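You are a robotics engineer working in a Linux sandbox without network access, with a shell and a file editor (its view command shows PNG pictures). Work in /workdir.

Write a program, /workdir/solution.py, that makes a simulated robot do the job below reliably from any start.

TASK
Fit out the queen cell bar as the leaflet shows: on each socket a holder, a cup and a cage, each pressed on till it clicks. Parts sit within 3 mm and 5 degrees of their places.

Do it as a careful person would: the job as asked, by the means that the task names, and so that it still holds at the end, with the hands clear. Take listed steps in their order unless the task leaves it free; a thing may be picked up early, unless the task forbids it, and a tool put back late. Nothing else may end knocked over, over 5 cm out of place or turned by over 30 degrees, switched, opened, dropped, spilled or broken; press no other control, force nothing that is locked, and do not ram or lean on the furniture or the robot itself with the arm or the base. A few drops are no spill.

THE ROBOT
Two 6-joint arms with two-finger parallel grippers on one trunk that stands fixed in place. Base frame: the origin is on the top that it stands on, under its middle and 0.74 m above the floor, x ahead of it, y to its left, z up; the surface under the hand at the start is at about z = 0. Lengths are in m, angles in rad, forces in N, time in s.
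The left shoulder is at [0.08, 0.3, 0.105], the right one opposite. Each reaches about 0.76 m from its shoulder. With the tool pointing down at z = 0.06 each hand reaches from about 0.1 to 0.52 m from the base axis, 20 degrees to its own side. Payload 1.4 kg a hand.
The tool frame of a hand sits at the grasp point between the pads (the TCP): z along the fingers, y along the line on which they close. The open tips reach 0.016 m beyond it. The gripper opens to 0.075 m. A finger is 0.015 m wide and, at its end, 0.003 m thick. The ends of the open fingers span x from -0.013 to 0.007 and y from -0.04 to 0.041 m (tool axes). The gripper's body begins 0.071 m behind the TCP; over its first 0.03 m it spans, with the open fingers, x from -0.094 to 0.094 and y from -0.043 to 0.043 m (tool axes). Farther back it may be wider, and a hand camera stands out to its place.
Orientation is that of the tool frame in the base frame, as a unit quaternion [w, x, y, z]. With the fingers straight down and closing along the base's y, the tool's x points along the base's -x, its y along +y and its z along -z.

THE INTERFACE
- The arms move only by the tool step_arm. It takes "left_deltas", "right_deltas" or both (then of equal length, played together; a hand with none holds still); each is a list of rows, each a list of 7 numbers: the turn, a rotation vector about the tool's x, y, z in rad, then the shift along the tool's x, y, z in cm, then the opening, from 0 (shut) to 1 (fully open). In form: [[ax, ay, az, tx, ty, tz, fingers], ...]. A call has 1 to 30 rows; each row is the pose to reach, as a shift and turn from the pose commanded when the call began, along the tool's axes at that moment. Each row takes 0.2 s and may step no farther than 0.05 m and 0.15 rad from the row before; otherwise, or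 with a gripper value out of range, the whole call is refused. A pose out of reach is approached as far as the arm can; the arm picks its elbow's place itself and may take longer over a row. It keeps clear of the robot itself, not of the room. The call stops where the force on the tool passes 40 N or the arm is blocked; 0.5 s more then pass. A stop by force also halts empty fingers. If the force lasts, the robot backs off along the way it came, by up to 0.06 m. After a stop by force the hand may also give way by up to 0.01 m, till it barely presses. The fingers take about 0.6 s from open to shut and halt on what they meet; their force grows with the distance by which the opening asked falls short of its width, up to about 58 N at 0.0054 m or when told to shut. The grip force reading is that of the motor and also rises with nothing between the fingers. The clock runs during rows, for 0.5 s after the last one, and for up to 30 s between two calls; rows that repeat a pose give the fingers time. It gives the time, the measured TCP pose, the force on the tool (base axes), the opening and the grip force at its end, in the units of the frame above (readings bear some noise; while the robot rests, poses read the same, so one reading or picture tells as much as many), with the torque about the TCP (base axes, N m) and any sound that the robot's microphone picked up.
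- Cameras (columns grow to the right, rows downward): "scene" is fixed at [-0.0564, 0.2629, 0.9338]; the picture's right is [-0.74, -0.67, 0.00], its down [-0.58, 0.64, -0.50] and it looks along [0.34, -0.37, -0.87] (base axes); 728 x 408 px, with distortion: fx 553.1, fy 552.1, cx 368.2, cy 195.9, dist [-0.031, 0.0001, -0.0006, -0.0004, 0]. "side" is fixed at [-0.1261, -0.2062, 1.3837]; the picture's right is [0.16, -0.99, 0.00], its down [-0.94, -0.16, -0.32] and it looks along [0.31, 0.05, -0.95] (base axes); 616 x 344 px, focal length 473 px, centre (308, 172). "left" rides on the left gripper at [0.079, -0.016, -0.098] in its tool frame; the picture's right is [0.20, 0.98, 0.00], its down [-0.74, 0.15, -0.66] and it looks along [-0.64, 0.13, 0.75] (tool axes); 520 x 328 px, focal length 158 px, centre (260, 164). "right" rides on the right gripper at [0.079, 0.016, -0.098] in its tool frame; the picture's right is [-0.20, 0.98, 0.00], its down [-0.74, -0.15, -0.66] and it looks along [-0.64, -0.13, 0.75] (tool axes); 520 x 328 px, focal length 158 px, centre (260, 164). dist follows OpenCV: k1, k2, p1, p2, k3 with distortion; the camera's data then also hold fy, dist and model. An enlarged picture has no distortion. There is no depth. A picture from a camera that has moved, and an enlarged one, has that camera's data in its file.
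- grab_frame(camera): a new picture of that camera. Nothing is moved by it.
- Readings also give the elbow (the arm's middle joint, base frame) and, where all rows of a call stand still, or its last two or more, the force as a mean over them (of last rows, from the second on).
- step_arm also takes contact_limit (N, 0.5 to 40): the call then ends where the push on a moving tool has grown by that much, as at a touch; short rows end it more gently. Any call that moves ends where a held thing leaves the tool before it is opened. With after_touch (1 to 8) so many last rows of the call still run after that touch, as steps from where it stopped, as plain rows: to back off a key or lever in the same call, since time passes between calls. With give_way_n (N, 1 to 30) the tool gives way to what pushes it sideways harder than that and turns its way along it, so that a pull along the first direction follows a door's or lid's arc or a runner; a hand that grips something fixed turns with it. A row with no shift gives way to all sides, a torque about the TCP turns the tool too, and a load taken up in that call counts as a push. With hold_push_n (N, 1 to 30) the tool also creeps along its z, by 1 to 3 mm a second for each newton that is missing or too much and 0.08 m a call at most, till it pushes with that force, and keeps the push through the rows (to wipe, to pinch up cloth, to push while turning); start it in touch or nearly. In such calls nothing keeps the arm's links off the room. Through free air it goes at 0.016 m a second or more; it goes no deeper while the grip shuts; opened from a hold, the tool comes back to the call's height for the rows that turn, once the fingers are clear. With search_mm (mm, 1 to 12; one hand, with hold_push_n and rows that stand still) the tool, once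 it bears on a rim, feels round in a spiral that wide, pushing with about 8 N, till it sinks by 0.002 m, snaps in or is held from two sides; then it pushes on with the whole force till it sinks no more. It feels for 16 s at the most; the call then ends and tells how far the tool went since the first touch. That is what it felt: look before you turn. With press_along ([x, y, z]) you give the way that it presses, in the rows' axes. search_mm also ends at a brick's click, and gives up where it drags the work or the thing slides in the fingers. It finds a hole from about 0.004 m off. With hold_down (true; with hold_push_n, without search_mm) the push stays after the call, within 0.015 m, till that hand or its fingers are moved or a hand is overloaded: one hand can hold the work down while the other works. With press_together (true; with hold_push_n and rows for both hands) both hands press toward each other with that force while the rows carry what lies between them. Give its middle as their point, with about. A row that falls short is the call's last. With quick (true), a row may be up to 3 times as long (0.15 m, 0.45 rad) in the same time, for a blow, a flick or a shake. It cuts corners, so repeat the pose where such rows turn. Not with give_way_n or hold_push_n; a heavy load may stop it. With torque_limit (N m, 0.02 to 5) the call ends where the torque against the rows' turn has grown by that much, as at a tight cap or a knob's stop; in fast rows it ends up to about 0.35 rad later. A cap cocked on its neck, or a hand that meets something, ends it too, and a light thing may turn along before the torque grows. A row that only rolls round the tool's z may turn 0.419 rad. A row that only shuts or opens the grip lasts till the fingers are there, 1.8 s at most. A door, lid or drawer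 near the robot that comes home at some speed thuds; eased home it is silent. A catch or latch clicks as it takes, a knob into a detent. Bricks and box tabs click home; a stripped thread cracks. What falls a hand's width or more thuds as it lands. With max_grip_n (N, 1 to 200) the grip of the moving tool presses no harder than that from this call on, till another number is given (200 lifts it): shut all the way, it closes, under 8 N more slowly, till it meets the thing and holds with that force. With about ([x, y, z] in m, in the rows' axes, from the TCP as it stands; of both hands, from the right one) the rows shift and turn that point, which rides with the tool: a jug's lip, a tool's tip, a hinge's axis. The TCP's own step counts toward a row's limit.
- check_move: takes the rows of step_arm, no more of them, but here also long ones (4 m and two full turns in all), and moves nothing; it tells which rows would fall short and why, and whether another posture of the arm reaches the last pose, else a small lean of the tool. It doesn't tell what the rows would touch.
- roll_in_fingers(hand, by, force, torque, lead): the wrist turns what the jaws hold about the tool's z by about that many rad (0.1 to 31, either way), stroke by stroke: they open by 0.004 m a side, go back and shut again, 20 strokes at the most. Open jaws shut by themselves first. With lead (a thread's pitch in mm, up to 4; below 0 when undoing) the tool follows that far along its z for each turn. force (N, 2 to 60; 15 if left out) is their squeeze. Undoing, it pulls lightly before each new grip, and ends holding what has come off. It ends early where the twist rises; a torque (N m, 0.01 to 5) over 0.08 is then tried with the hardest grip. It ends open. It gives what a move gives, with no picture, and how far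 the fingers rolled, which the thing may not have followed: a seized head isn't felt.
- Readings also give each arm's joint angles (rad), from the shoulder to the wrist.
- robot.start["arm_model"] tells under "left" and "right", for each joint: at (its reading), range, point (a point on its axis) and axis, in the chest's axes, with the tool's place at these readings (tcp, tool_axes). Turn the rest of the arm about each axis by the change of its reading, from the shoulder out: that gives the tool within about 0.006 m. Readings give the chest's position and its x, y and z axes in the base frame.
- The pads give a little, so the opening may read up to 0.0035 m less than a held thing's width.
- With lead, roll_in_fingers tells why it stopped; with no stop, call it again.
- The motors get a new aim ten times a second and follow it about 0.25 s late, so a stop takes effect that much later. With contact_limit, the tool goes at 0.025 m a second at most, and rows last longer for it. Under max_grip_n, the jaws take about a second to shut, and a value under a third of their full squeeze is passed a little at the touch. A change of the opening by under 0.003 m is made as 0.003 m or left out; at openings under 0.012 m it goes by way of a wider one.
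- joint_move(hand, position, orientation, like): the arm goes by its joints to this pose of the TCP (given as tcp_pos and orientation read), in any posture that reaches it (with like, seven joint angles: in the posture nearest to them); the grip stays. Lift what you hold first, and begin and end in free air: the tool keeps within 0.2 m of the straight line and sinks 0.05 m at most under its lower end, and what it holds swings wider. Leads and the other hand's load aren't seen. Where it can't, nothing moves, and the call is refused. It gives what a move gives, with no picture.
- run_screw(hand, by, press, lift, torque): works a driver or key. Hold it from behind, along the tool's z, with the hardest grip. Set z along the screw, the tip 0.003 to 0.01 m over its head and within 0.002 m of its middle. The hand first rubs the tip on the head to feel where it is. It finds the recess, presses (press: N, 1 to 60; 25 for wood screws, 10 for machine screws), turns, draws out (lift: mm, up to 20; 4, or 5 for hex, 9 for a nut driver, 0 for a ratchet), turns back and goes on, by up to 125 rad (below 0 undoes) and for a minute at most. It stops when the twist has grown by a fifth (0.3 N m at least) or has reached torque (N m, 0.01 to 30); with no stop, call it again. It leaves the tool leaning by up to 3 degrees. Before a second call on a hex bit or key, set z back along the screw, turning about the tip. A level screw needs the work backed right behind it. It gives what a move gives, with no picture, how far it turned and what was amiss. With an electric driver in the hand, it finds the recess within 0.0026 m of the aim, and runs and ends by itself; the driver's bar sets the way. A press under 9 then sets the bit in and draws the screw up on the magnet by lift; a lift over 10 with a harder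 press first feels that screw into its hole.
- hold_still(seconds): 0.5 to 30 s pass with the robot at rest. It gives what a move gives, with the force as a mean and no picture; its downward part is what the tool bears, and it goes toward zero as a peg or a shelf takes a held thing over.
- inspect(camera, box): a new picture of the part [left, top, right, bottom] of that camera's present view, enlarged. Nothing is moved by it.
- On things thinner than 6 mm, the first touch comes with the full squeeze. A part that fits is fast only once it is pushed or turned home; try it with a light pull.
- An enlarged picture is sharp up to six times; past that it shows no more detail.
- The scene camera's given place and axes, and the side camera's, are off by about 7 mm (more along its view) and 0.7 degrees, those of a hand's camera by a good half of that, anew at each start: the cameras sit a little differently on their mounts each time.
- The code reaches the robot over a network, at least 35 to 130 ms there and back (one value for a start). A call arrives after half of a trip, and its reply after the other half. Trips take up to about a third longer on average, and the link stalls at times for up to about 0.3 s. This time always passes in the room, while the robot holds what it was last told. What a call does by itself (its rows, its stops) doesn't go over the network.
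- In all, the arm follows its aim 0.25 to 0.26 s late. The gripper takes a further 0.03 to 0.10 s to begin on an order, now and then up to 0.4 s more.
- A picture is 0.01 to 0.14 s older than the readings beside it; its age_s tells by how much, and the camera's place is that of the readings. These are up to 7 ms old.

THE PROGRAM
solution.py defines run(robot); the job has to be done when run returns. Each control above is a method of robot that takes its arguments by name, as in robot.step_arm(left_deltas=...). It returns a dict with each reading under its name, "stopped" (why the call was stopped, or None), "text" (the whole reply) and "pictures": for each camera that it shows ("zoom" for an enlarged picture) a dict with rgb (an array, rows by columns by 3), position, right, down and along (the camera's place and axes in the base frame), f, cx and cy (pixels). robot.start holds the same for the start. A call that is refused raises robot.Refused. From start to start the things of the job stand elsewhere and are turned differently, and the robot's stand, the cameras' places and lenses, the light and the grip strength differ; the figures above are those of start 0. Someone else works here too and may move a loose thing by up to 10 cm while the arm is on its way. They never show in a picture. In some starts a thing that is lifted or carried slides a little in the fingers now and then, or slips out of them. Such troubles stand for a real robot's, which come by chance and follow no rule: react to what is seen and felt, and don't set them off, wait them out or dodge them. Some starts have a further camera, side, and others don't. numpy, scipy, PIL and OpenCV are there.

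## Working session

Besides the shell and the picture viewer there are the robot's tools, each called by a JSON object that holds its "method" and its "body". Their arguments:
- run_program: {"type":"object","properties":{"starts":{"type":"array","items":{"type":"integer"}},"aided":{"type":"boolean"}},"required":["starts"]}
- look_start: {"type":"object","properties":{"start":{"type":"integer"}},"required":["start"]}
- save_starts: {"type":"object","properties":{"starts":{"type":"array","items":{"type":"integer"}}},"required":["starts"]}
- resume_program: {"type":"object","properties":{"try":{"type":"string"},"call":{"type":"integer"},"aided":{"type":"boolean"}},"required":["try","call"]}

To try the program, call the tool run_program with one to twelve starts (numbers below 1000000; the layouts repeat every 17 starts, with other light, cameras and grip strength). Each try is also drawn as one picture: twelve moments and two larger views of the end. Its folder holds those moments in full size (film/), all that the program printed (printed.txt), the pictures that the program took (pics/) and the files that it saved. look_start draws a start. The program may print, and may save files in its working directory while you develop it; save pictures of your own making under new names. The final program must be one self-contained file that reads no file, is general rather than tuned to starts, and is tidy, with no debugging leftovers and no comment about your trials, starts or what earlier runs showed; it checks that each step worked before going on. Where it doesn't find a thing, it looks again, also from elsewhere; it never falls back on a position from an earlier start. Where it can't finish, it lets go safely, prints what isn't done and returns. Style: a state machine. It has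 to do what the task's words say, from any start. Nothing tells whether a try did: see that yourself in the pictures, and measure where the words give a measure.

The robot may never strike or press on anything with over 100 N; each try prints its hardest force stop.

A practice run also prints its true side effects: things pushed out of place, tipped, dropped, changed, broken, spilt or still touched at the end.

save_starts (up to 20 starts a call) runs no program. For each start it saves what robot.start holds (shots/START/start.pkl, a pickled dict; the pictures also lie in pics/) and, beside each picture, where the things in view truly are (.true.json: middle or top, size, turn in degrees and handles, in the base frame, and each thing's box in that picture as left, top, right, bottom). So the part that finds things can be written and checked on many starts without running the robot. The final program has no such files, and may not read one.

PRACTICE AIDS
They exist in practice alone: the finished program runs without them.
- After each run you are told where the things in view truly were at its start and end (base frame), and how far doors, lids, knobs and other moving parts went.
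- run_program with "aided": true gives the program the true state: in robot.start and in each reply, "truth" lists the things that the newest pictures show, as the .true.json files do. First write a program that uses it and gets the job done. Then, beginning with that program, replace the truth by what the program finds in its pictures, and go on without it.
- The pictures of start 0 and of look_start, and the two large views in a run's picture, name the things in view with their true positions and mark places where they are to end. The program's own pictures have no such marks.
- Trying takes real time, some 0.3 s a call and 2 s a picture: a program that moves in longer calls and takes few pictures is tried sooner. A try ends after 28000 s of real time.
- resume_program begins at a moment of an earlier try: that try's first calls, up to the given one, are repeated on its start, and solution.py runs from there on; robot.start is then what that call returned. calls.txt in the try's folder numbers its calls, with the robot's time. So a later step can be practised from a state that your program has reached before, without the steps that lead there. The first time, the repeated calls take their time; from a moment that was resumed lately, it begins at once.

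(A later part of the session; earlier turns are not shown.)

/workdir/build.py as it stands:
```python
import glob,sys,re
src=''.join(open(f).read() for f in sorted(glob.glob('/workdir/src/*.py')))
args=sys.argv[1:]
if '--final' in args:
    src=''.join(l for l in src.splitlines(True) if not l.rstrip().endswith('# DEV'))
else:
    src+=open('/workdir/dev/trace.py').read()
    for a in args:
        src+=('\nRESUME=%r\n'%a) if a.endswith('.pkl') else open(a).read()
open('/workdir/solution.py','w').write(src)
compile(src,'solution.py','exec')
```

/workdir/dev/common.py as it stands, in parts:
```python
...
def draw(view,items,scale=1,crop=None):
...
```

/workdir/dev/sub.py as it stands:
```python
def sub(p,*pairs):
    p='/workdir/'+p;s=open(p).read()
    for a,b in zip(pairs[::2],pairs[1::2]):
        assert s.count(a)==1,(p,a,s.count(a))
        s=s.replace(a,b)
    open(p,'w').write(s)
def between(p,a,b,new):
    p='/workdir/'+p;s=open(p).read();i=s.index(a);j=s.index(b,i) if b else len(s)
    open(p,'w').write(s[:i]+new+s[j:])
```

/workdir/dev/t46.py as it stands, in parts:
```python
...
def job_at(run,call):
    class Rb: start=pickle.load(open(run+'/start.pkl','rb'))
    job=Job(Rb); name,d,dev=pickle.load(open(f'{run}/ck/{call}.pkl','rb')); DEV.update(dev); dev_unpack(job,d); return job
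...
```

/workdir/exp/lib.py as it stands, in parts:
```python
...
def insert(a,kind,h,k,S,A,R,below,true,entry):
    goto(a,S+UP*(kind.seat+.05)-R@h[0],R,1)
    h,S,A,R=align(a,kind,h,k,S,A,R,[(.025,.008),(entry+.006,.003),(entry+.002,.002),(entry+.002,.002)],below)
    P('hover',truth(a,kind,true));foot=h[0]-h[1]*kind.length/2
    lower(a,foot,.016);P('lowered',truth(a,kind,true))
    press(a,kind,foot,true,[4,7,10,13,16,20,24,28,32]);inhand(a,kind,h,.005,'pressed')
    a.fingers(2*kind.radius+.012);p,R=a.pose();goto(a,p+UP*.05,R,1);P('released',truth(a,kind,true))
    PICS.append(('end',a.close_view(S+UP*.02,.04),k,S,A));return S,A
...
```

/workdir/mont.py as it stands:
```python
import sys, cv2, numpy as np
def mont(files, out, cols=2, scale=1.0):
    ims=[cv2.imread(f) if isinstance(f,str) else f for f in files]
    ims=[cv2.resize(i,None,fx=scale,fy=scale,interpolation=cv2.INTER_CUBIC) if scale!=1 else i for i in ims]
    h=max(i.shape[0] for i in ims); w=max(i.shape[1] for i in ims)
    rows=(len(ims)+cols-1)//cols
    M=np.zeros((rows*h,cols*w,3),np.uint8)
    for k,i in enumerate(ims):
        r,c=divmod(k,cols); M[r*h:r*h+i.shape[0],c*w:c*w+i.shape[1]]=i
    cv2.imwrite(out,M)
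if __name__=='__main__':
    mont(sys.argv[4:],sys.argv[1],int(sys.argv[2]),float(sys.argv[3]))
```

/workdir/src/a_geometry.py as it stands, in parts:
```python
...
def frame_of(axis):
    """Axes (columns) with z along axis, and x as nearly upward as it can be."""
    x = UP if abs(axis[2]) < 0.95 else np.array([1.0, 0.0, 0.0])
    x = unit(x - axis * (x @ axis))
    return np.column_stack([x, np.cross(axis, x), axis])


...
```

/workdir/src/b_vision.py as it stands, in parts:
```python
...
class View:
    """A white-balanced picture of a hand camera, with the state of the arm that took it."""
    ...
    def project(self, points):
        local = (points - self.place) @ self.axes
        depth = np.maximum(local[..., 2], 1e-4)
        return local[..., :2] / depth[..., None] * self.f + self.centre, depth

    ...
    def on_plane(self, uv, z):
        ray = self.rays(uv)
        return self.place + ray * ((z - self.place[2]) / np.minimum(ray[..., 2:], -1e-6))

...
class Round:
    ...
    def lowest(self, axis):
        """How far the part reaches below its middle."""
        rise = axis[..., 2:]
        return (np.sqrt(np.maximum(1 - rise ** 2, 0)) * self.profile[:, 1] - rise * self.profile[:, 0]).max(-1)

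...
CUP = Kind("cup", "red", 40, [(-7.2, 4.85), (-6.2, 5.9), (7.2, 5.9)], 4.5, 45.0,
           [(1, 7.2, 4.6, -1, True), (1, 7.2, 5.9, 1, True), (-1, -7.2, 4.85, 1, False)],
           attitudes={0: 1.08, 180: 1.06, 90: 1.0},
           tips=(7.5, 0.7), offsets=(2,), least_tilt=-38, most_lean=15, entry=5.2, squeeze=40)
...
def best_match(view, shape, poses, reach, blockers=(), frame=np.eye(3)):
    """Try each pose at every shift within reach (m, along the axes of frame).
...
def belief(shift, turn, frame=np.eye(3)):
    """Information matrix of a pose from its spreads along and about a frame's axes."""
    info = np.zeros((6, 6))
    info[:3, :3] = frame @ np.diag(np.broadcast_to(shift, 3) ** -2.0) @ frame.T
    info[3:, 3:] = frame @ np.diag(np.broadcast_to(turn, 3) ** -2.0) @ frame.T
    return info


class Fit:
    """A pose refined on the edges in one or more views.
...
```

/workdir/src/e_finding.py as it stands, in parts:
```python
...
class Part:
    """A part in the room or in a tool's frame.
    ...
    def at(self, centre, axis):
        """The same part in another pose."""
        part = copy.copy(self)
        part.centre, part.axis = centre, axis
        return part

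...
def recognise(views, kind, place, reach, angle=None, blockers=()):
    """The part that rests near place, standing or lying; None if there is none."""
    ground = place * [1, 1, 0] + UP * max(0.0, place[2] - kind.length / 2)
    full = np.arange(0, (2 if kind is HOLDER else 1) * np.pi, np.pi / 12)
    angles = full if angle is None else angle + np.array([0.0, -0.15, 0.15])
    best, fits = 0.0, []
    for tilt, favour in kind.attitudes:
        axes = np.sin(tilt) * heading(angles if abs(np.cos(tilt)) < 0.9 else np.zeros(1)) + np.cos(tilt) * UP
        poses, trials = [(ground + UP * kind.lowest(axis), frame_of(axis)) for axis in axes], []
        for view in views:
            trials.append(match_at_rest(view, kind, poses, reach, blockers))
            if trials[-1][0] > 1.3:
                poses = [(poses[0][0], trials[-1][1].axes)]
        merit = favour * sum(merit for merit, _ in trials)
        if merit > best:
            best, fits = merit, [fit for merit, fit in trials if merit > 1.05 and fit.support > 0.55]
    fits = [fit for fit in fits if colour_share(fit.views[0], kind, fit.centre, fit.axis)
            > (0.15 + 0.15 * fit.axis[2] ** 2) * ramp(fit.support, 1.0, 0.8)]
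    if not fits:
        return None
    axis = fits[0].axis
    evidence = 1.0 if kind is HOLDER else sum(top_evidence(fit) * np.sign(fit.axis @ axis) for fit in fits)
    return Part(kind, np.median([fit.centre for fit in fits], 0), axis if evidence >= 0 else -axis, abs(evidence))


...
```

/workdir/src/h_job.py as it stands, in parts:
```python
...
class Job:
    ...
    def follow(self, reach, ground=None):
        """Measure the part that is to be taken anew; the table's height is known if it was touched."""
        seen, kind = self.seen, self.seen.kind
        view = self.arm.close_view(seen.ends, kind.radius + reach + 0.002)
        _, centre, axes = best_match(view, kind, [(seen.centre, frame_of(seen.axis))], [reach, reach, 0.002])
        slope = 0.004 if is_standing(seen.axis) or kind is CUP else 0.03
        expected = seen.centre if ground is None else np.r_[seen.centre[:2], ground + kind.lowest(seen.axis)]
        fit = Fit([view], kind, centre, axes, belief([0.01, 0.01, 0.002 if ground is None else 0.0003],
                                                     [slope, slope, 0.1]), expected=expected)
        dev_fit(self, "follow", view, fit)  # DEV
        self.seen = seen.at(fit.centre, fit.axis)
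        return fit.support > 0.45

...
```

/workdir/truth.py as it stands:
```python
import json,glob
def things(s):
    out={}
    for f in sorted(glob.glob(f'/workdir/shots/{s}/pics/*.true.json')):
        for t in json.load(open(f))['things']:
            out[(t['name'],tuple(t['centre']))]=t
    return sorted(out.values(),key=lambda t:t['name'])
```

```bash
cd /workdir; ls runs/039_start35 | head -20; grep -n -i -E "first|ground|grip " runs/039_start35/printed.txt runs/039_start35/*.log runs/039_start35/*.txt 2>/dev/null | sort -u | head -120
```

```text
calls.txt
ck
dbg
film
film.png
log.txt
pics
printed.txt
search978.pkl
shifts.txt
solution.py
start.pkl
survey120.pkl
runs/039_start35/log.txt:120:  first True [355.01  68.76   9.61] part [354.63  67.26   8.36]
runs/039_start35/log.txt:123:  grip True 0.0224 want [ 0.5  0.  10.7] seen [ 0.53 -1.51  9.65]
runs/039_start35/log.txt:156:  first True [248.27 192.53  10.4 ] part [242.53 192.7    7.57]
runs/039_start35/log.txt:159:  grip True 0.0224 want [ 0.5  0.  10.7] seen [-0.98  1.01  9.38]
runs/039_start35/log.txt:172:  first True [ 168.02 -109.19   11.58] part [ 164.67 -115.71    8.  ]
runs/039_start35/log.txt:175:  grip True 0.0224 want [ 0.5  0.  10.7] seen [ 1.26 -2.04 10.7 ]
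runs/039_start35/log.txt:203:  first True [ 422.62 -120.12    5.06] part [ 418.36 -119.48    6.04]
runs/039_start35/log.txt:205:  ground -2.3817 seen [ 422.62 -120.12    5.06]
runs/039_start35/log.txt:208:  grip True 0.0108 want [ 1.43 -0.   14.65] seen [ 0.97 -0.14 14.54]
runs/039_start35/log.txt:219:  first True [ 307.2  -114.25    7.49] part [ 307.22 -113.89    7.2 ]
runs/039_start35/log.txt:222:  grip True 0.0108 want [ 0.5  0.  16.8] seen [-0.11  0.84 16.6 ]
runs/039_start35/log.txt:261:  first True [405.71  77.22   3.74] part [402.04  76.66   6.08]
runs/039_start35/log.txt:263:  ground -1.5256 seen [405.71  77.22   3.74]
runs/039_start35/log.txt:266:  grip True 0.0108 want [ 1.43 -0.   14.65] seen [ 0.77  0.47 13.28]
runs/039_start35/log.txt:27:  first True [ 329.06 -152.36    8.75] part [ 326.7  -156.94    8.57]
runs/039_start35/log.txt:283:  first False [ 367.07 -162.43    7.24] part [ 367.29 -162.47    7.22]
runs/039_start35/log.txt:284:  grip False 0.0240 want [ 0.5  0.  16.8] seen [ 1.07  0.81 38.9 ]
runs/039_start35/log.txt:309:  first True [396.04 -83.9    6.12] part [394.34 -86.     7.73]
runs/039_start35/log.txt:30:  grip True 0.0224 want [ 0.5  0.  10.7] seen [ 0.85  0.93 10.29]
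runs/039_start35/log.txt:312:  grip True 0.0108 want [ 0.5  0.  16.8] seen [ 0.03  0.19 16.11]
runs/039_start35/log.txt:346:  first True [ 407.36 -166.3     6.61] part [ 406.49 -169.      5.26]
runs/039_start35/log.txt:349:  grip True 0.0111 want [ 0.5 -0.  11.3] seen [-0.71 -0.56 11.29]
runs/039_start35/log.txt:366:  first True [ 164.   -118.87    6.32] part [ 164.29 -118.4     6.23]
runs/039_start35/log.txt:368:  ground 2.0192 seen [ 164.   -118.87    6.32]
runs/039_start35/log.txt:371:  grip True 0.0105 want [ 1.43 -0.   14.65] seen [ 0.2  -0.99 14.12]
runs/039_start35/log.txt:384:  first True [ 363.64 -166.39    6.56] part [ 359.75 -172.99    7.2 ]
runs/039_start35/log.txt:387:  grip True 0.0108 want [ 0.5  0.  16.8] seen [-0.41 -0.12 16.32]
runs/039_start35/log.txt:415:  first True [528.21 111.21   5.06] part [529.27 109.77   6.24]
runs/039_start35/log.txt:417:  ground -2.4603 seen [528.21 111.21   5.06]
runs/039_start35/log.txt:420:  grip True 0.0108 want [ 1.43  0.   14.65] seen [ 0.05 -0.49 14.76]
runs/039_start35/log.txt:433:  first True [ 163.09 -112.52    7.11] part [ 169.61 -111.35    5.9 ]
runs/039_start35/log.txt:435:  ground 1.7211 seen [ 163.09 -112.52    7.11]
runs/039_start35/log.txt:438:  grip True 0.0108 want [ 1.43 -0.   14.65] seen [ 1.19 -0.14 13.65]
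runs/039_start35/log.txt:451:  first True [ 366.33 -166.07    6.42] part [ 362.09 -172.54    7.2 ]
runs/039_start35/log.txt:454:  grip True 0.0108 want [ 0.5  0.  16.8] seen [ 1.47  0.12 16.15]
runs/039_start35/log.txt:481:  first True [ 290.81 -174.45   -3.82] part [ 284.3  -175.87    7.9 ]
runs/039_start35/log.txt:483:  ground -0.7724 seen [ 290.81 -174.45   -3.82]
runs/039_start35/log.txt:484:  grip False 0.0238 want [ 5.83  0.   14.02] seen [ 4.05 -0.88 21.55]
runs/039_start35/log.txt:491:  first True [ 284.25 -174.62    9.18] part [ 284.3  -175.87    7.9 ]
runs/039_start35/log.txt:493:  ground 0.1798 seen [ 284.25 -174.62    9.18]
runs/039_start35/log.txt:496:  grip True 0.0105 want [ 4.84 -0.   16.48] seen [ 3.9   0.51 16.46]
runs/039_start35/log.txt:513:  first True [ 161.96 -117.2     6.52] part [ 163.56 -116.9     6.16]
runs/039_start35/log.txt:515:  ground 2.0977 seen [ 161.96 -117.2     6.52]
runs/039_start35/log.txt:518:  grip True 0.0105 want [ 1.43 -0.   14.65] seen [ 1.82  0.18 12.59]
runs/039_start35/log.txt:531:  first True [ 366.86 -109.01    6.84] part [ 362.53 -116.49    7.2 ]
runs/039_start35/log.txt:534:  grip True 0.0108 want [ 0.5 -0.  16.8] seen [ 1.83 -0.63 16.7 ]
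runs/039_start35/log.txt:561:  first True [ 298.74 -297.58   33.6 ] part [ 297.16 -296.64   33.13]
runs/039_start35/log.txt:564:  grip True 0.0219 want [ 0.5 -0.  31.5] seen [ 0.45  0.45 31.42]
runs/039_start35/log.txt:60:  first True [290.12  73.1    9.39] part [294.09  69.29   8.5 ]
runs/039_start35/log.txt:63:  grip True 0.0224 want [ 0.5 -0.  10.7] seen [ 0.43  0.27 10.92]
runs/039_start35/log.txt:685:  first True [333.21 -27.77  11.07] part [334.71 -28.78  11.28]
runs/039_start35/log.txt:688:  grip True 0.0219 want [-7.5  -0.    9.55] seen [-7.93 -0.44  9.81]
runs/039_start35/log.txt:699:  first True [164.83 -60.46  12.47] part [166.9  -60.02  11.45]
runs/039_start35/log.txt:702:  grip True 0.0219 want [-4.1   0.   17.56] seen [-4.68 -0.52 17.73]
runs/039_start35/log.txt:713:  first True [ 334.1  -117.55   33.65] part [ 336.02 -115.58   33.  ]
runs/039_start35/log.txt:716:  grip True 0.0216 want [ 0.5 -0.  31.5] seen [-0.1  -0.88 32.32]
runs/039_start35/log.txt:744:  first True [ 431.04 -398.94    9.42] part [ 428.41 -398.22   10.63]
runs/039_start35/log.txt:747:  grip True 0.0213 want [-7.5  -0.    9.55] seen [-8.25  0.28  9.86]
runs/039_start35/log.txt:760:  first True [164.02 -66.82  11.62] part [166.39 -59.14  11.45]
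runs/039_start35/log.txt:763:  grip True 0.0213 want [-4.1   0.   17.56] seen [-2.29 -0.15 17.48]
runs/039_start35/log.txt:776:  first True [ 335.39 -169.08   33.2 ] part [ 332.08 -173.17   33.  ]
runs/039_start35/log.txt:779:  grip True 0.0219 want [ 0.5 -0.  31.5] seen [ 0.45 -0.46 31.18]
runs/039_start35/log.txt:813:  first True [ 298.99 -379.23   10.16] part [ 296.47 -377.58   10.79]
runs/039_start35/log.txt:816:  grip True 0.0216 want [22.5   0.    9.55] seen [23.17 -0.6  10.48]
runs/039_start35/log.txt:833:  first True [163.3  -66.96  12.5 ] part [163.09 -68.63  12.02]
runs/039_start35/log.txt:836:  grip True 0.0213 want [-4.66 -0.   15.21] seen [-4.29 -0.44 15.36]
runs/039_start35/log.txt:849:  first True [165.63 -58.41  12.44] part [166.26 -63.99  11.45]
runs/039_start35/log.txt:852:  grip True 0.0213 want [-4.1  -0.   17.56] seen [-5.11 -0.45 17.54]
runs/039_start35/log.txt:863:  first True [334.36 -60.    33.91] part [334.14 -58.28  33.  ]
runs/039_start35/log.txt:866:  grip True 0.0216 want [ 0.5  0.  31.5] seen [ 0.15 -0.88 31.18]
runs/039_start35/log.txt:90:  first True [ 463.93 -113.82    7.76] part [ 462.41 -119.99    8.26]
runs/039_start35/log.txt:921:  first True [ 297.34 -241.48   11.13] part [ 293.52 -242.17   11.98]
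runs/039_start35/log.txt:924:  grip True 0.0216 want [22.5  -0.    9.55] seen [22.49  0.91  9.48]
runs/039_start35/log.txt:93:  grip True 0.0224 want [ 0.5  0.  10.7] seen [ 0.49  0.55 10.55]
runs/039_start35/log.txt:950:  first True [ 194.77 -425.19   12.3 ] part [ 194.77 -423.34   11.45]
runs/039_start35/log.txt:953:  grip True 0.0216 want [-7.5  -0.    9.55] seen [-7.58 -0.22  9.89]
runs/039_start35/log.txt:964:  first True [ 192.03 -421.72   11.39] part [ 194.11 -423.03   11.45]
runs/039_start35/log.txt:967:  grip True 0.0213 want [-4.1  -0.   17.56] seen [-4.02  0.44 18.05]
runs/039_start35/log.txt:981:  first True [ 251.72 -450.8    33.71] part [ 251.09 -452.86   33.  ]
runs/039_start35/log.txt:984:  grip True 0.0216 want [ 0.5 -0.  31.5] seen [ 0.5   0.2  32.27]
runs/039_start35/printed.txt:1:A grip on a cup didn't succeed.
runs/039_start35/printed.txt:3:A grip on a cup didn't succeed.
```

```bash
cd /workdir; sed -n 275,312p runs/039_start35/log.txt; sed -n 476,498p runs/039_start35/log.txt; grep -n "def dev_fit" -A14 dev/*.py src/*.py | head -40; ls runs/039_start35/dbg | head -5; ls runs/039_start35/dbg | wc -l
```

```text
[approach] call 840 t 718 cpu 60 mem 265 filled [2 1 1 1 1]
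  seen #103 [ 367.29 -162.47    7.46] moved [ 7.54 11.79  0.26] turned 0 ev 1.00 was 0.96 face [25.01  3.73] 
[choose] call 846 t 724 cpu 60 mem 265 filled [2 1 1 1 1]
  PLAN cup [ 367.29 -162.47    7.22] [0. 0. 1.] r p[ 367. -163.   24.] b105 t-0 l0 g24 c0.0 sNone
[approach] call 846 t 724 cpu 61 mem 265 filled [2 1 1 1 1]
  seen #104 [ 367.07 -162.43    7.24] moved [-0.21  0.04  0.02] turned 0 ev 1.00 was 1.50 face [23.14  3.61] 
[grasp] call 850 t 728 cpu 61 mem 265 filled [2 1 1 1 1]
  follow #105 sup 0.00 n 112 [ 367.07 -162.43    7.24] tool [ 1.07  0.81 38.9 ] gamma 0.1 side -0.1 gap 24.0 
  first False [ 367.07 -162.43    7.24] part [ 367.29 -162.47    7.22]
  grip False 0.0240 want [ 0.5  0.  16.8] seen [ 1.07  0.81 38.9 ]
[choose] call 862 t 739 cpu 61 mem 265 filled [2 1 1 1 1]
  PLAN cup [ 367.29 -162.47    7.22] [0. 0. 1.] r p[ 367. -162.   24.] b315 t-0 l0 g24 c0.1 sNone
[approach] call 863 t 739 cpu 61 mem 265 filled [2 1 1 1 1]
  UNSEEN #106 [ 367.29 -162.47    7.22] moved [0. 0. 0.] turned 0 ev 1.50 was 1.50 face [23.14  3.61] 
[choose] call 871 t 747 cpu 61 mem 265 filled [2 1 1 1 1]
[search] call 871 t 747 cpu 61 mem 265 filled [2 1 1 1 1]
bar [ 245.34 -180.57   24.07] offset [0. 0. 0.] true [ 235. -180.   24.] Counter({'cage': 5, 'cup': 4})
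    cage [ 428.41 -398.22   10.63] [ 0.67 -0.74 -0.  ] ev 0.50 
    cage [ 296.47 -377.58   10.79] [ 0.09 -1.   -0.05] ev 0.92 
    cage [334.71 -28.78  11.28] [-0.45 -0.89 -0.02] ev 0.94 
    cage [ 293.52 -242.17   11.98] [ 0.25 -0.97 -0.07] ev 0.30 
    cage [ 297.16 -296.64   33.13] [0.01 0.   1.  ] ev 3.00 
    cup [ 406.49 -169.      5.26] [-1.    0.02  0.01] ev 0.29 
    cup [ 284.3  -175.87    7.9 ] [-0.79 -0.61 -0.04] ev 0.10 
    cup [531.63 109.63   4.27] [-0.42 -0.91  0.03] ev 0.11 
    cup [394.34 -86.     7.73] [-0.02 -0.01  1.  ] ev 0.80 
[choose] call 979 t 800 cpu 77 mem 276 filled [2 1 1 1 1]
  PLAN cup [394.34 -86.     7.73] [-0.02 -0.01  1.  ] r p[395. -86.  25.] b225 t-0 l0 g24 c0.8 sNone
[choose] call 981 t 818 cpu 78 mem 276 filled [2 1 1 1 1]
  PLAN cup [394.34 -86.     7.73] [-0.02 -0.01  1.  ] r p[395. -86.  25.] b225 t-0 l0 g24 c0.3 sNone
[approach] call 982 t 818 cpu 78 mem 276 filled [2 1 1 1 1]
  seen #107 [394.74 -84.79   6.79] moved [ 0.4   1.21 -0.94] turned 1 ev 1.00 was 0.80 face [22.72  3.31] 
[grasp] call 986 t 822 cpu 78 mem 276 filled [2 1 1 1 1]
  follow #108 sup 0.81 n 112 [396.04 -83.9    6.12] tool [-2.58  0.25 39.37] gamma 0.4 side -0.5 gap 24.0 
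  first True [396.04 -83.9    6.12] part [394.34 -86.     7.73]
  follow #109 sup 0.83 n 112 [395.9  -83.44   6.35] tool [-0.05  0.13 16.36] gamma 0.1 side -0.4 gap 24.0 
  follow #110 sup 0.78 n 112 [395.5  -82.87   6.41] tool [ 0.09  0.16 16.12] gamma 0.0 side -0.3 gap 24.0 
  grip True 0.0108 want [ 0.5  0.  16.8] seen [ 0.03  0.19 16.11]
  PLAN cup [ 284.3  -175.87    7.9 ] [-0.79 -0.61 -0.04] r p[ 293. -173.   20.] b198 t-15 l0 g24 c9.1 sNone
[approach] call 1541 t 1336 cpu 106 mem 276 filled [2 1 2 2 2]
  seen #169 [ 288.57 -175.4    -1.65] moved [ 4.28  0.46 -9.56] turned 2 ev 0.12 was 0.10 face [2.79 2.31] 
[grasp] call 1546 t 1343 cpu 106 mem 276 filled [2 1 2 2 2]
  follow #170 sup 0.65 n 97 [ 290.81 -174.45   -3.82] tool [-2.75 -0.99 35.46] gamma 107.4 side -18.9 gap 23.8 
  first True [ 290.81 -174.45   -3.82] part [ 284.3  -175.87    7.9 ]
  touch [ 0.   -0.2  -0.4  -0.59] [2.2, 0.1, 13.0]
  ground -0.7724 seen [ 290.81 -174.45   -3.82]
  grip False 0.0238 want [ 5.83  0.   14.02] seen [ 4.05 -0.88 21.55]
[choose] call 1578 t 1373 cpu 107 mem 276 filled [2 1 2 2 2]
  PLAN cup [ 284.3  -175.87    7.9 ] [-0.79 -0.61 -0.04] r p[ 294. -175.   22.] b198 t-18 l9 g24 c11.6 sNone
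[approach] call 1578 t 1373 cpu 108 mem 276 filled [2 1 2 2 2]
  seen #171 [ 285.12 -175.64    7.9 ] moved [0.82 0.23 0.  ] turned 4 ev 0.29 was 0.22 face [4.68 1.88] 
[grasp] call 1582 t 1377 cpu 108 mem 276 filled [2 1 2 2 2]
  follow #172 sup 0.69 n 97 [ 284.25 -174.62    9.18] tool [-2.08 -1.77 34.87] gamma 107.3 side -19.6 gap 23.8 
  first True [ 284.25 -174.62    9.18] part [ 284.3  -175.87    7.9 ]
  touch [ 0.   -3.98 -6.53 -7.72 -7.72] [2.0, 1.0, 6.5]
  ground 0.1798 seen [ 284.25 -174.62    9.18]
  follow #173 sup 0.68 n 96 [ 285.82 -174.48    6.67] tool [ 3.19  0.62 14.66] gamma 106.9 side -20.1 gap 23.5 
  follow #174 sup 0.69 n 96 [ 286.12 -174.45    6.75] tool [ 4.06  0.25 16.38] gamma 106.5 side -19.8 gap 23.8 
  grip True 0.0105 want [ 4.84 -0.   16.48] seen [ 3.9   0.51 16.46]
[carry] call 1616 t 1408 cpu 108 mem 276 filled [2 1 2 2 2]
  PLAN cup [ 4.06  0.   16.38] [ 0.96 -0.    0.28] r p[ 166. -108.   21.] b270 t-16 l0 g24 c7.5 sNone
dev/trace.py:72:def dev_fit(job, tag, view, fit, blockers=()):
dev/trace.py-73-    n = dev_pic(job, tag, view, fit.shape, fit.centre, fit.axes, blockers)
dev/trace.py-74-    if tag == 'site': return trace('  site', n, 'sup %.2f n %d' % (fit.support, fit.count), fit.centre * 1e3, np.degrees(rotvec(fit.axes @ job.room.bar_axes.T)))
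dev/trace.py-75-    c, a = view.tool.T @ (fit.centre - view.tcp), view.tool.T @ fit.axis
dev/trace.py-76-    trace('  ' + tag, n, 'sup %.2f n %d' % (fit.support, fit.count), fit.centre * 1e3, 'tool', c * 1e3, 'gamma %.1f side %.1f' % (np.degrees(np.arctan2(a[0], -a[2])), np.degrees(a[1])), 'gap %.1f' % (view.gap * 1e3), dev_tr(fit.shape, fit.centre))
dev/trace.py-77-def dev_pose(job):
dev/trace.py-78-    p = job.held.in_room(*job.arm.pose()); return p.centre, frame_of(p.axis)
dev/trace.py-79-def dev_held(job, view):
dev/trace.py-80-    c, a = dev_pose(job); n = dev_pic(job, 'held', view, job.held.kind, c, a)
dev/trace.py-81-    trace('  held', n, 'like %.2f second %.2f slide %.1f' % tuple(DEV_H), 'swing %.2f %.2f %.1f' % tuple(DEV_S) if job.held.kind is CAGE else '', 'RETAKE' if job.retake else '', 'gap %.1f' % (view.gap * 1e3), dev_tr(job.held.kind, c))
dev/trace.py-82-def dev_seen(job, view, part, seen):
dev/trace.py-83-    p = seen or part
dev/trace.py-84-    n = dev_pic(job, 'seen' if seen else 'UNSEEN', view, p.kind, p.centre, frame_of(p.axis), extra=dev_part(part))
dev/trace.py-85-    face = DEV_H
dev/trace.py-86-    trace('  seen' if seen else '  UNSEEN', n, p.centre * 1e3, 'moved', (p.centre - part.centre) * 1e3, 'turned %.0f' % np.degrees(angle_between(p.axis, part.axis)), 'ev %.2f was %.2f' % (p.evidence, part.evidence), 'face', np.array(face), dev_tr(p.kind, p.centre))
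0001.pkl
0001.png
0002.pkl
0002.png
0003.pkl
736
```

```bash
cd /workdir; python3 - <<'E'
import glob,re,numpy as np
rows={}
for f in sorted(glob.glob('runs/03[0-9]_start*/log.txt')+glob.glob('runs/02[5-9]_start*/log.txt')):
    kind=None;n=0
    for l in open(f):
        m=re.match(r'\s+PLAN (\w+) \[([^\]]*)\] \[([^\]]*)\]',l)
        if m: kind=m.group(1);ax=np.array(m.group(3).split(),float)
        if l.startswith('[grasp]'): n=0
        m=re.match(r'\s+follow #\d+ sup ([\d.]+) n \d+ \[([^\]]*)\]',l)
        if m and n==0 and float(m.group(1))>.45:
            n+=1
            z=float(m.group(2).split()[2]);st=abs(ax[2])>.8
            rest={'cup':(5.9,7.2),'holder':(11.75,8),'cage':(11.45,33)}[kind][int(st)]
            rows.setdefault((kind,st),[]).append(z-rest)
for k,v in rows.items():
    v=np.sort(v);print(k,len(v),np.round(v[:7],1),np.round(np.median(v),1),np.round(v[-7:],1))
E
```

```text
('holder', np.True_) 141 [-2.9 -2.5 -2.5 -2.5 -1.9 -1.7 -1.7] 0.7 [4.3 4.5 4.5 4.8 4.8 5.1 5.5]
('cup', np.False_) 269 [-9.7 -4.9 -4.3 -3.9 -3.9 -3.9 -3.9] -0.1 [3.8 3.9 4.  4.  4.1 4.4 4.7]
('cup', np.True_) 128 [-3.6 -3.  -2.8 -2.7 -2.  -2.  -1.9] 0.7 [3.8 3.9 4.  4.1 4.2 4.3 4.7]
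('cage', np.False_) 211 [-5.8 -5.1 -5.  -5.  -4.7 -4.5 -4.4] -1.1 [3.1 3.1 3.1 3.3 3.4 3.8 6.8]
('cage', np.True_) 115 [-1.6 -1.6 -1.5 -1.4 -1.3 -1.2 -1.1] -0.2 [0.8 0.9 1.  1.3 3.  3.3 3.5]
```

```bash
cd /workdir; cp -r src src_bak7; python3 - <<'E'
import sys; sys.path.insert(0,'dev')
from sub import sub
sub('src/e_finding.py',
'''    return Part(kind, np.median([fit.centre for fit in fits], 0), axis if evidence >= 0 else -axis, abs(evidence))
''','''    return Part(kind, np.median([on_table(fit) for fit in fits], 0), axis if evidence >= 0 else -axis, abs(evidence))


def on_table(fit):
    """A loose part's middle. A fit that missed a dark end sinks into the table; it is drawn toward the camera."""
    view, rest = fit.views[0], fit.shape.lowest(fit.axis)
    return fit.centre if fit.centre[2] > rest - 0.006 else view.on_plane(view.project(fit.centre)[0], rest)
''')
sub('src/h_job.py',
'''        self.seen = seen.at(fit.centre, fit.axis)
''','''        self.seen = seen.at(on_table(fit) if ground is None else fit.centre, fit.axis)
''')
E
python3 build.py; cat dev/trace.py | sed -n 1,60p; ls runs/039_start35/ck | head -80
```

```text
# ======== dev only
import os, pickle, time, resource, traceback
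np.set_printoptions(precision=2, suppress=True, linewidth=220)
DEV = dict(calls=0, truth=None, n=0, offset=np.zeros(3), t0=time.time(), time=0)
def trace(*a): print(*[('%.4f' % x if isinstance(x, float) else x) for x in a], file=open('log.txt', 'a'))
def dev_call(arm, control, reply, heard):
    DEV['calls'] += 1; DEV['time'] = reply.get('time_s', DEV['time'])
    if reply.get('truth'): DEV['truth'] = reply['truth']; DEV['truth_call'] = DEV['calls']
    if heard or reply.get('stopped'): trace('  *', control, heard, reply.get('stopped'), reply.get(arm.side + '_force') if reply.get('stopped') else '')
def dev_shift(arm, start, change):
    print(int(arm.side == 'left'), DEV['calls'], *['%.4f' % x for x in np.r_[start[0], start[1], change, arm.q, arm.aim]], file=open('shifts.txt', 'a'))
def dev_truth(kind, near):
    T = [t for t in DEV['truth'] or [] if t['name'].endswith(kind.name)]
    if not T: return None
    t = min(T, key=lambda t: np.linalg.norm(np.array(t['centre']) - DEV['offset'] - near))
    return np.array(t['centre']), t['tilt']
def dev_tr(kind, near):
    t = dev_truth(kind, near)
    return '' if t is None else 'TRUE-est %s tilt %d' % ((t[0] - DEV['offset'] - near) * 1e3, t[1])
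def dev_state(job, state):
    if DEV['calls'] > CAP and state.__name__ == 'choose': job.visits['choose'] = 1000
    trace('[%s] call %d t %.0f cpu %.0f mem %.0f filled %s' % (state.__name__, DEV['calls'], DEV['time'], time.process_time(), resource.getrusage(0).ru_maxrss / 1e3, job.room.filled))
    if state.__name__ in ('choose',):
        os.makedirs('ck', exist_ok=True)
        pickle.dump((state.__name__, dev_pack(job), DEV), open('ck/%d.pkl' % DEV['calls'], 'wb'))
def dev_part(p): return p and (p.kind.name, p.centre, p.axis, p.evidence, p.tries)
def dev_unpart(p):
    q = Part({k.name: k for k in KINDS}[p[0]], *p[1:4]); q.tries = p[4].copy(); return q
def dev_pack(job):
    arms = [{k: (v.__dict__ if k == 'chain' else v) for k, v in a.__dict__.items() if k not in ('robot', 'lens', 'other')} for a in job.arms]
    return dict(arms=arms, arm=job.arms.index(job.arm), bar=job.bar and (job.bar.centre, job.bar.axes), free=None if job.free is None else np.packbits(job.free >= 0.5),
                loose=[dev_part(p) for p in job.room.loose], filled=job.room.filled, held=dev_part(job.held), retake=job.retake,
                shunned=[(job.arms.index(a), q, b) for a, q, b in job.shunned], searched=job.searched, visits=job.visits)
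def dev_unpack(job, d):
    KN = {k.name: k for k in KINDS}
    for a, x in zip(job.arms, d['arms']):
        x = dict(x); a.chain.__dict__.update(x.pop('chain')); a.__dict__.update(x)
        if a.trail[1].max() < .05: a.trail = {1: np.ones(6), -1: np.ones(6)}
    job.arm = job.arms[d['arm']]
    class B: centre, axes = d['bar']
    job.bar = B; job.free = np.unpackbits(d['free']).reshape(Plan.SHAPE).astype(np.float32)
    job.room.loose = [dev_unpart(p) for p in d['loose']]; job.room.filled = d['filled'].copy()
    job.held = d['held'] and dev_unpart(d['held']); job.retake = d.get('retake')
    job.shunned = [(job.arms[i], q, b) for i, q, b in d['shunned']]; job.searched = d['searched']; job.visits = d['visits']
    job.room.chart(job.free, job.bar)
def dev_view(v): return dict(pixels=cv2.imencode('.png', v.pixels)[1], white=v.white, f=v.f, centre=v.centre, q=v.q, lag=v.lag, gap=v.gap, side='right' if v.chain.given_mount[0][1] > 0 else 'left')
def dev_save(name, job, views):
    pickle.dump((dev_pack(job), [dev_view(v) for v in views]), open('%s%d.pkl' % (name, DEV['calls']), 'wb'))
def dev_survey(job):
    r = job.arm.robot.inspect(camera='scene', box=[0, 0, 728, 408]); DEV['calls'] += 1
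    DEV['truth'] = r.get('truth')
    if DEV['truth'] and not DEV['offset'].any():
        for _ in range(2): DEV['offset'] = DEV['offset'] + np.median([dev_truth(p.kind, p.centre)[0] - DEV['offset'] - p.centre for p in job.room.loose], 0) * [1, 1, 0]
    c = job.bar.centre + DEV['offset']
    DEV['bar'] = np.array([np.rint((c[0] - .135) / .05) * .05 + .135, np.rint((c[1] + .23) / .05) * .05 - .23, .024])
    trace('bar', job.bar.centre * 1e3, 'offset', DEV['offset'] * 1e3, 'true', DEV['bar'] * 1e3, Counter(p.kind.name for p in job.room.loose))
    for p in job.room.loose: trace('   ', p.kind.name, p.centre * 1e3, p.axis, 'ev %.2f' % p.evidence, dev_tr(p.kind, p.centre))
def dev_desc(st):
1058.pkl
1065.pkl
1135.pkl
1141.pkl
1144.pkl
121.pkl
1224.pkl
1228.pkl
1304.pkl
1388.pkl
1391.pkl
1468.pkl
1472.pkl
1541.pkl
1578.pkl
1642.pkl
1649.pkl
1652.pkl
1718.pkl
1722.pkl
1798.pkl
202.pkl
2067.pkl
2133.pkl
2196.pkl
2273.pkl
2341.pkl
2345.pkl
2417.pkl
2421.pkl
2511.pkl
2573.pkl
2578.pkl
2584.pkl
2641.pkl
2645.pkl
268.pkl
2713.pkl
2853.pkl
2927.pkl
2928.pkl
2929.pkl
2930.pkl
2931.pkl
2990.pkl
3049.pkl
3137.pkl
340.pkl
426.pkl
440.pkl
506.pkl
510.pkl
589.pkl
664.pkl
745.pkl
754.pkl
758.pkl
836.pkl
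840.pkl
846.pkl
862.pkl
871.pkl
979.pkl
981.pkl
```

```bash
cd /workdir; cat build.py; sed -n 60,120p dev/trace.py | cut -c1-220 | tail -32; python3 build.py runs/039_start35/ck/1541.pkl; sed -n 1535,1546p runs/039_start35/calls.txt | cut -c1-120
```

```text
import glob,sys,re
src=''.join(open(f).read() for f in sorted(glob.glob('/workdir/src/*.py')))
args=sys.argv[1:]
if '--final' in args:
    src=''.join(l for l in src.splitlines(True) if not l.rstrip().endswith('# DEV'))
else:
    src+=open('/workdir/dev/trace.py').read()
    for a in args:
        src+=('\nRESUME=%r\n'%a) if a.endswith('.pkl') else open(a).read()
open('/workdir/solution.py','w').write(src)
compile(src,'solution.py','exec')
def dev_miss(job, tag, miss, kind=None):
    kind = kind or job.held.kind
    seat = DEV['bar'] + job.room.bar_axes[:, 0].round() * Bar.SOCKETS[job.stance.socket] + UP * (kind.seat - Bar.TOP)
    t = dev_truth(kind, seat - DEV['offset'])
    est = ''
    if job.held:
        h = job.held.in_room(*job.arm.pose()); est = 'centre %s tilt %.1f' % ((h.centre - job.seat(kind) - UP * kind.length / 2) * 1e3, np.degrees(angle_between(h.axis, UP)))
    trace('  >' + tag, kind.name, 'miss', miss * 1e3, est, 'cam', job.arm.pose()[1][:2, 0], '' if t is None else 'TRUE %s tilt %d' % ((t[0] - seat) * 1e3, t[1]))
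def dev_look(job, tag):
    if not LOOK and tag not in ('on rim', 'no click'): return
    site = job.site; m = job.off_seat()
    job.measure_site(0.002)
    dev_miss(job, tag + ' by readings %s' % (m * 1e3), job.off_seat())
    job.site = site
LOOK = False
CAP = 5000
RESUME = None
def run(robot):
    if RESUME:
        robot.start = pickle.load(open(os.path.dirname(RESUME) + '/../start.pkl', 'rb'))
    else:
        pickle.dump(robot.start, open('start.pkl', 'wb'))
    job = Job(robot)
    try:
        if RESUME:
            name, d, dev = pickle.load(open(RESUME, 'rb')); DEV.update(dev); dev_unpack(job, d)
            job.survey = getattr(job, name)
        job.work()
    except Exception:
        trace(traceback.format_exc()); raise
    trace('END', job.room.filled, dict(job.visits), 'calls', DEV['calls'], 'real %.0f' % (time.time() - DEV['t0']))
    print('END', job.room.filled, dict(job.visits))
1535 1332.4 s step_arm
1536 1333.3 s joint_move
1537 1334.3 s hold_still
1538 1335.2 s joint_move
1539 1336.2 s hold_still
1540 1336.3 s inspect
1541 1336.5 s inspect
1542 1339.7 s step_arm
1543 1340.8 s joint_move
1544 1341.6 s joint_move
1545 1342.7 s hold_still
1546 1342.8 s inspect
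```

```bash
cd /workdir; python3 build.py; cat dev/t46.py | head -30; grep -n "def dev_pic" -A12 dev/trace.py | cut -c1-200
```

```text
from common import *
exec(open('trace.py').read().split('def run(')[0]); 
def trace(*a): print(*a)
def job_at(run,call):
    class Rb: start=pickle.load(open(run+'/start.pkl','rb'))
    job=Job(Rb); name,d,dev=pickle.load(open(f'{run}/ck/{call}.pkl','rb')); DEV.update(dev); dev_unpack(job,d); return job
if __name__=='__main__':
    run='/workdir/runs/017_start7'
    job=job_at(run,2136);arm=job.arm
    st=job.planner(job.held).put(arm,job.held,False);print(desc(st),arm.q,st.hover())
    sp=hand_spheres(arm.chain,arm.gap,job.held)
    rt=job.room.route(arm,st.hover(),sp);print(np.array(rt))
    P=np.vstack([np.linspace(a,b,8) for a,b in zip([arm.q]+rt,rt)])
    for q,c in zip(P,job.room.clearances(arm,P,sp).T): print(q,arm.chain.pose(q)[0]*1e3,c*1e3)
    j2=job_at(run,2146);print(j2.arm.q,j2.arm.pose()[0]*1e3,j2.room.clearances(j2.arm,j2.arm.q[None],sp).T*1e3)
64:def dev_pic(job, tag, view, shape, centre, axes, blockers=(), extra=None):
65-    DEV['n'] += 1; os.makedirs('dbg', exist_ok=True)
66-    name = shape and (shape.name if not isinstance(shape, Bar) else int(np.argmin(np.abs(Bar.SOCKETS - shape.origin))))
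67-    d = dev_view(view); d.pop('pixels'); d['call'] = DEV['shot'].get(id(view), DEV['calls'])
68-    pickle.dump(dict(tag=tag, view=d, shape=name, centre=centre, axes=axes, blockers=[dev_part(b) for b in blockers], extra=extra, truth=DEV['truth'], offset=DEV['offset']), open('dbg/%04d.pkl' % D
69-    cv2.imwrite('dbg/%04d.png' % DEV['n'], view.pixels[:, :, ::-1])
70-    return '#%d' % DEV['n']
71-DEV['shot'] = {}
72-def dev_fit(job, tag, view, fit, blockers=()):
73-    n = dev_pic(job, tag, view, fit.shape, fit.centre, fit.axes, blockers)
74-    if tag == 'site': return trace('  site', n, 'sup %.2f n %d' % (fit.support, fit.count), fit.centre * 1e3, np.degrees(rotvec(fit.axes @ job.room.bar_axes.T)))
75-    c, a = view.tool.T @ (fit.centre - view.tcp), view.tool.T @ fit.axis
76-    trace('  ' + tag, n, 'sup %.2f n %d' % (fit.support, fit.count), fit.centre * 1e3, 'tool', c * 1e3, 'gamma %.1f side %.1f' % (np.degrees(np.arctan2(a[0], -a[2])), np.degrees(a[1])), 'gap %.1f' 
```

```bash
cd /workdir/dev; cat common.py | head -20; cat > t78.py <<'E'
from t46 import *
run='/workdir/runs/039_start35'
job=job_at(run,1541)
def load(n):
    D=pickle.load(open(f'{run}/dbg/{n:04d}.pkl','rb'));d=D['view']
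    return View(dict(rgb=cv2.imread(f'{run}/dbg/{n:04d}.png')[:,:,::-1],f=d['f'],cx=d['centre'][0]+.5,cy=d['centre'][1]+.5),d['white'],job.arms[d['side']=='left'].chain,d['q'],d['lag'],d['gap'])
v=load(169);s=recognise([v],CUP,np.array([.2843,-.17587,.0079]),.016);print(s.centre*1e3,s.axis)
ims=[draw(v,[(CUP,s.centre,frame_of(s.axis))],1,110)]
v=load(170)
_,c,a=best_match(v,CUP,[(s.centre,frame_of(s.axis))],[.004,.004,.002])
f=Fit([v],CUP,c,a,belief([.01,.01,.002],[.004,.004,.1]),expected=s.centre);print(f.centre*1e3,f.support,on_table(f)*1e3)
ims.append(draw(v,[(CUP,on_table(f),f.axes)],1,110))
mont(ims,'/workdir/v/a.png',2,2)
E
python3 t78.py
```

```text
import sys,pickle,time,glob,json; sys.path.insert(0,'/workdir')
from mont import mont
from truth import things
for _f in sorted(glob.glob('/workdir/src/*.py')): exec(compile(open(_f).read(),_f,'exec'))
np.set_printoptions(precision=2,suppress=True,linewidth=200)
def load_survey(s):
    d=pickle.load(open(f'/workdir/runs/007_start{s}/log.pkl','rb'));st=pickle.load(open(f'/workdir/shots/{s}/start.pkl','rb'))
    chains={h:Chain(d['model'][h],np.array(d['chest']),st['pictures'][h]) for h in('right','left')}
    views=[];gv={}
    for h,ch in chains.items():
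        white=white_of([st['pictures'][h]['rgb']]+[L['pic']['rgb'] for L in d['log'] if L['hand']==h])
        for L in d['log']:
            if L['hand']!=h: continue
            q=np.array(L['r'][h+'_joint angles'])[Chain.JOINTS]
            views.append(View(L['pic'],white,ch,ch.readings_of(L['pic'],q),np.clip((L['q']-q)/[.003,.008,.01,.008,.008,.008],-1,1),0.))
        gv[h]=[View(p,white,ch,ch.readings_of(p,np.array(r[h+'_joint angles'])[Chain.JOINTS]),0.,r[h+'_finger_gap']) for r,p in d['grip'][h][:2]]
    return chains,views,gv
def draw(view,items,scale=1,crop=None):
    im=np.clip(view.layer('rgb'),0,255).astype(np.uint8)[:,:,::-1]
    im=cv2.resize(im,None,fx=scale,fy=scale,interpolation=cv2.INTER_CUBIC);U=[]
[ 286.23 -175.45    6.25] [-0.77 -0.63 -0.06]
[ 286.17 -174.8     6.91] 0.5360824742268041 [ 286.17 -174.8     6.91]
```

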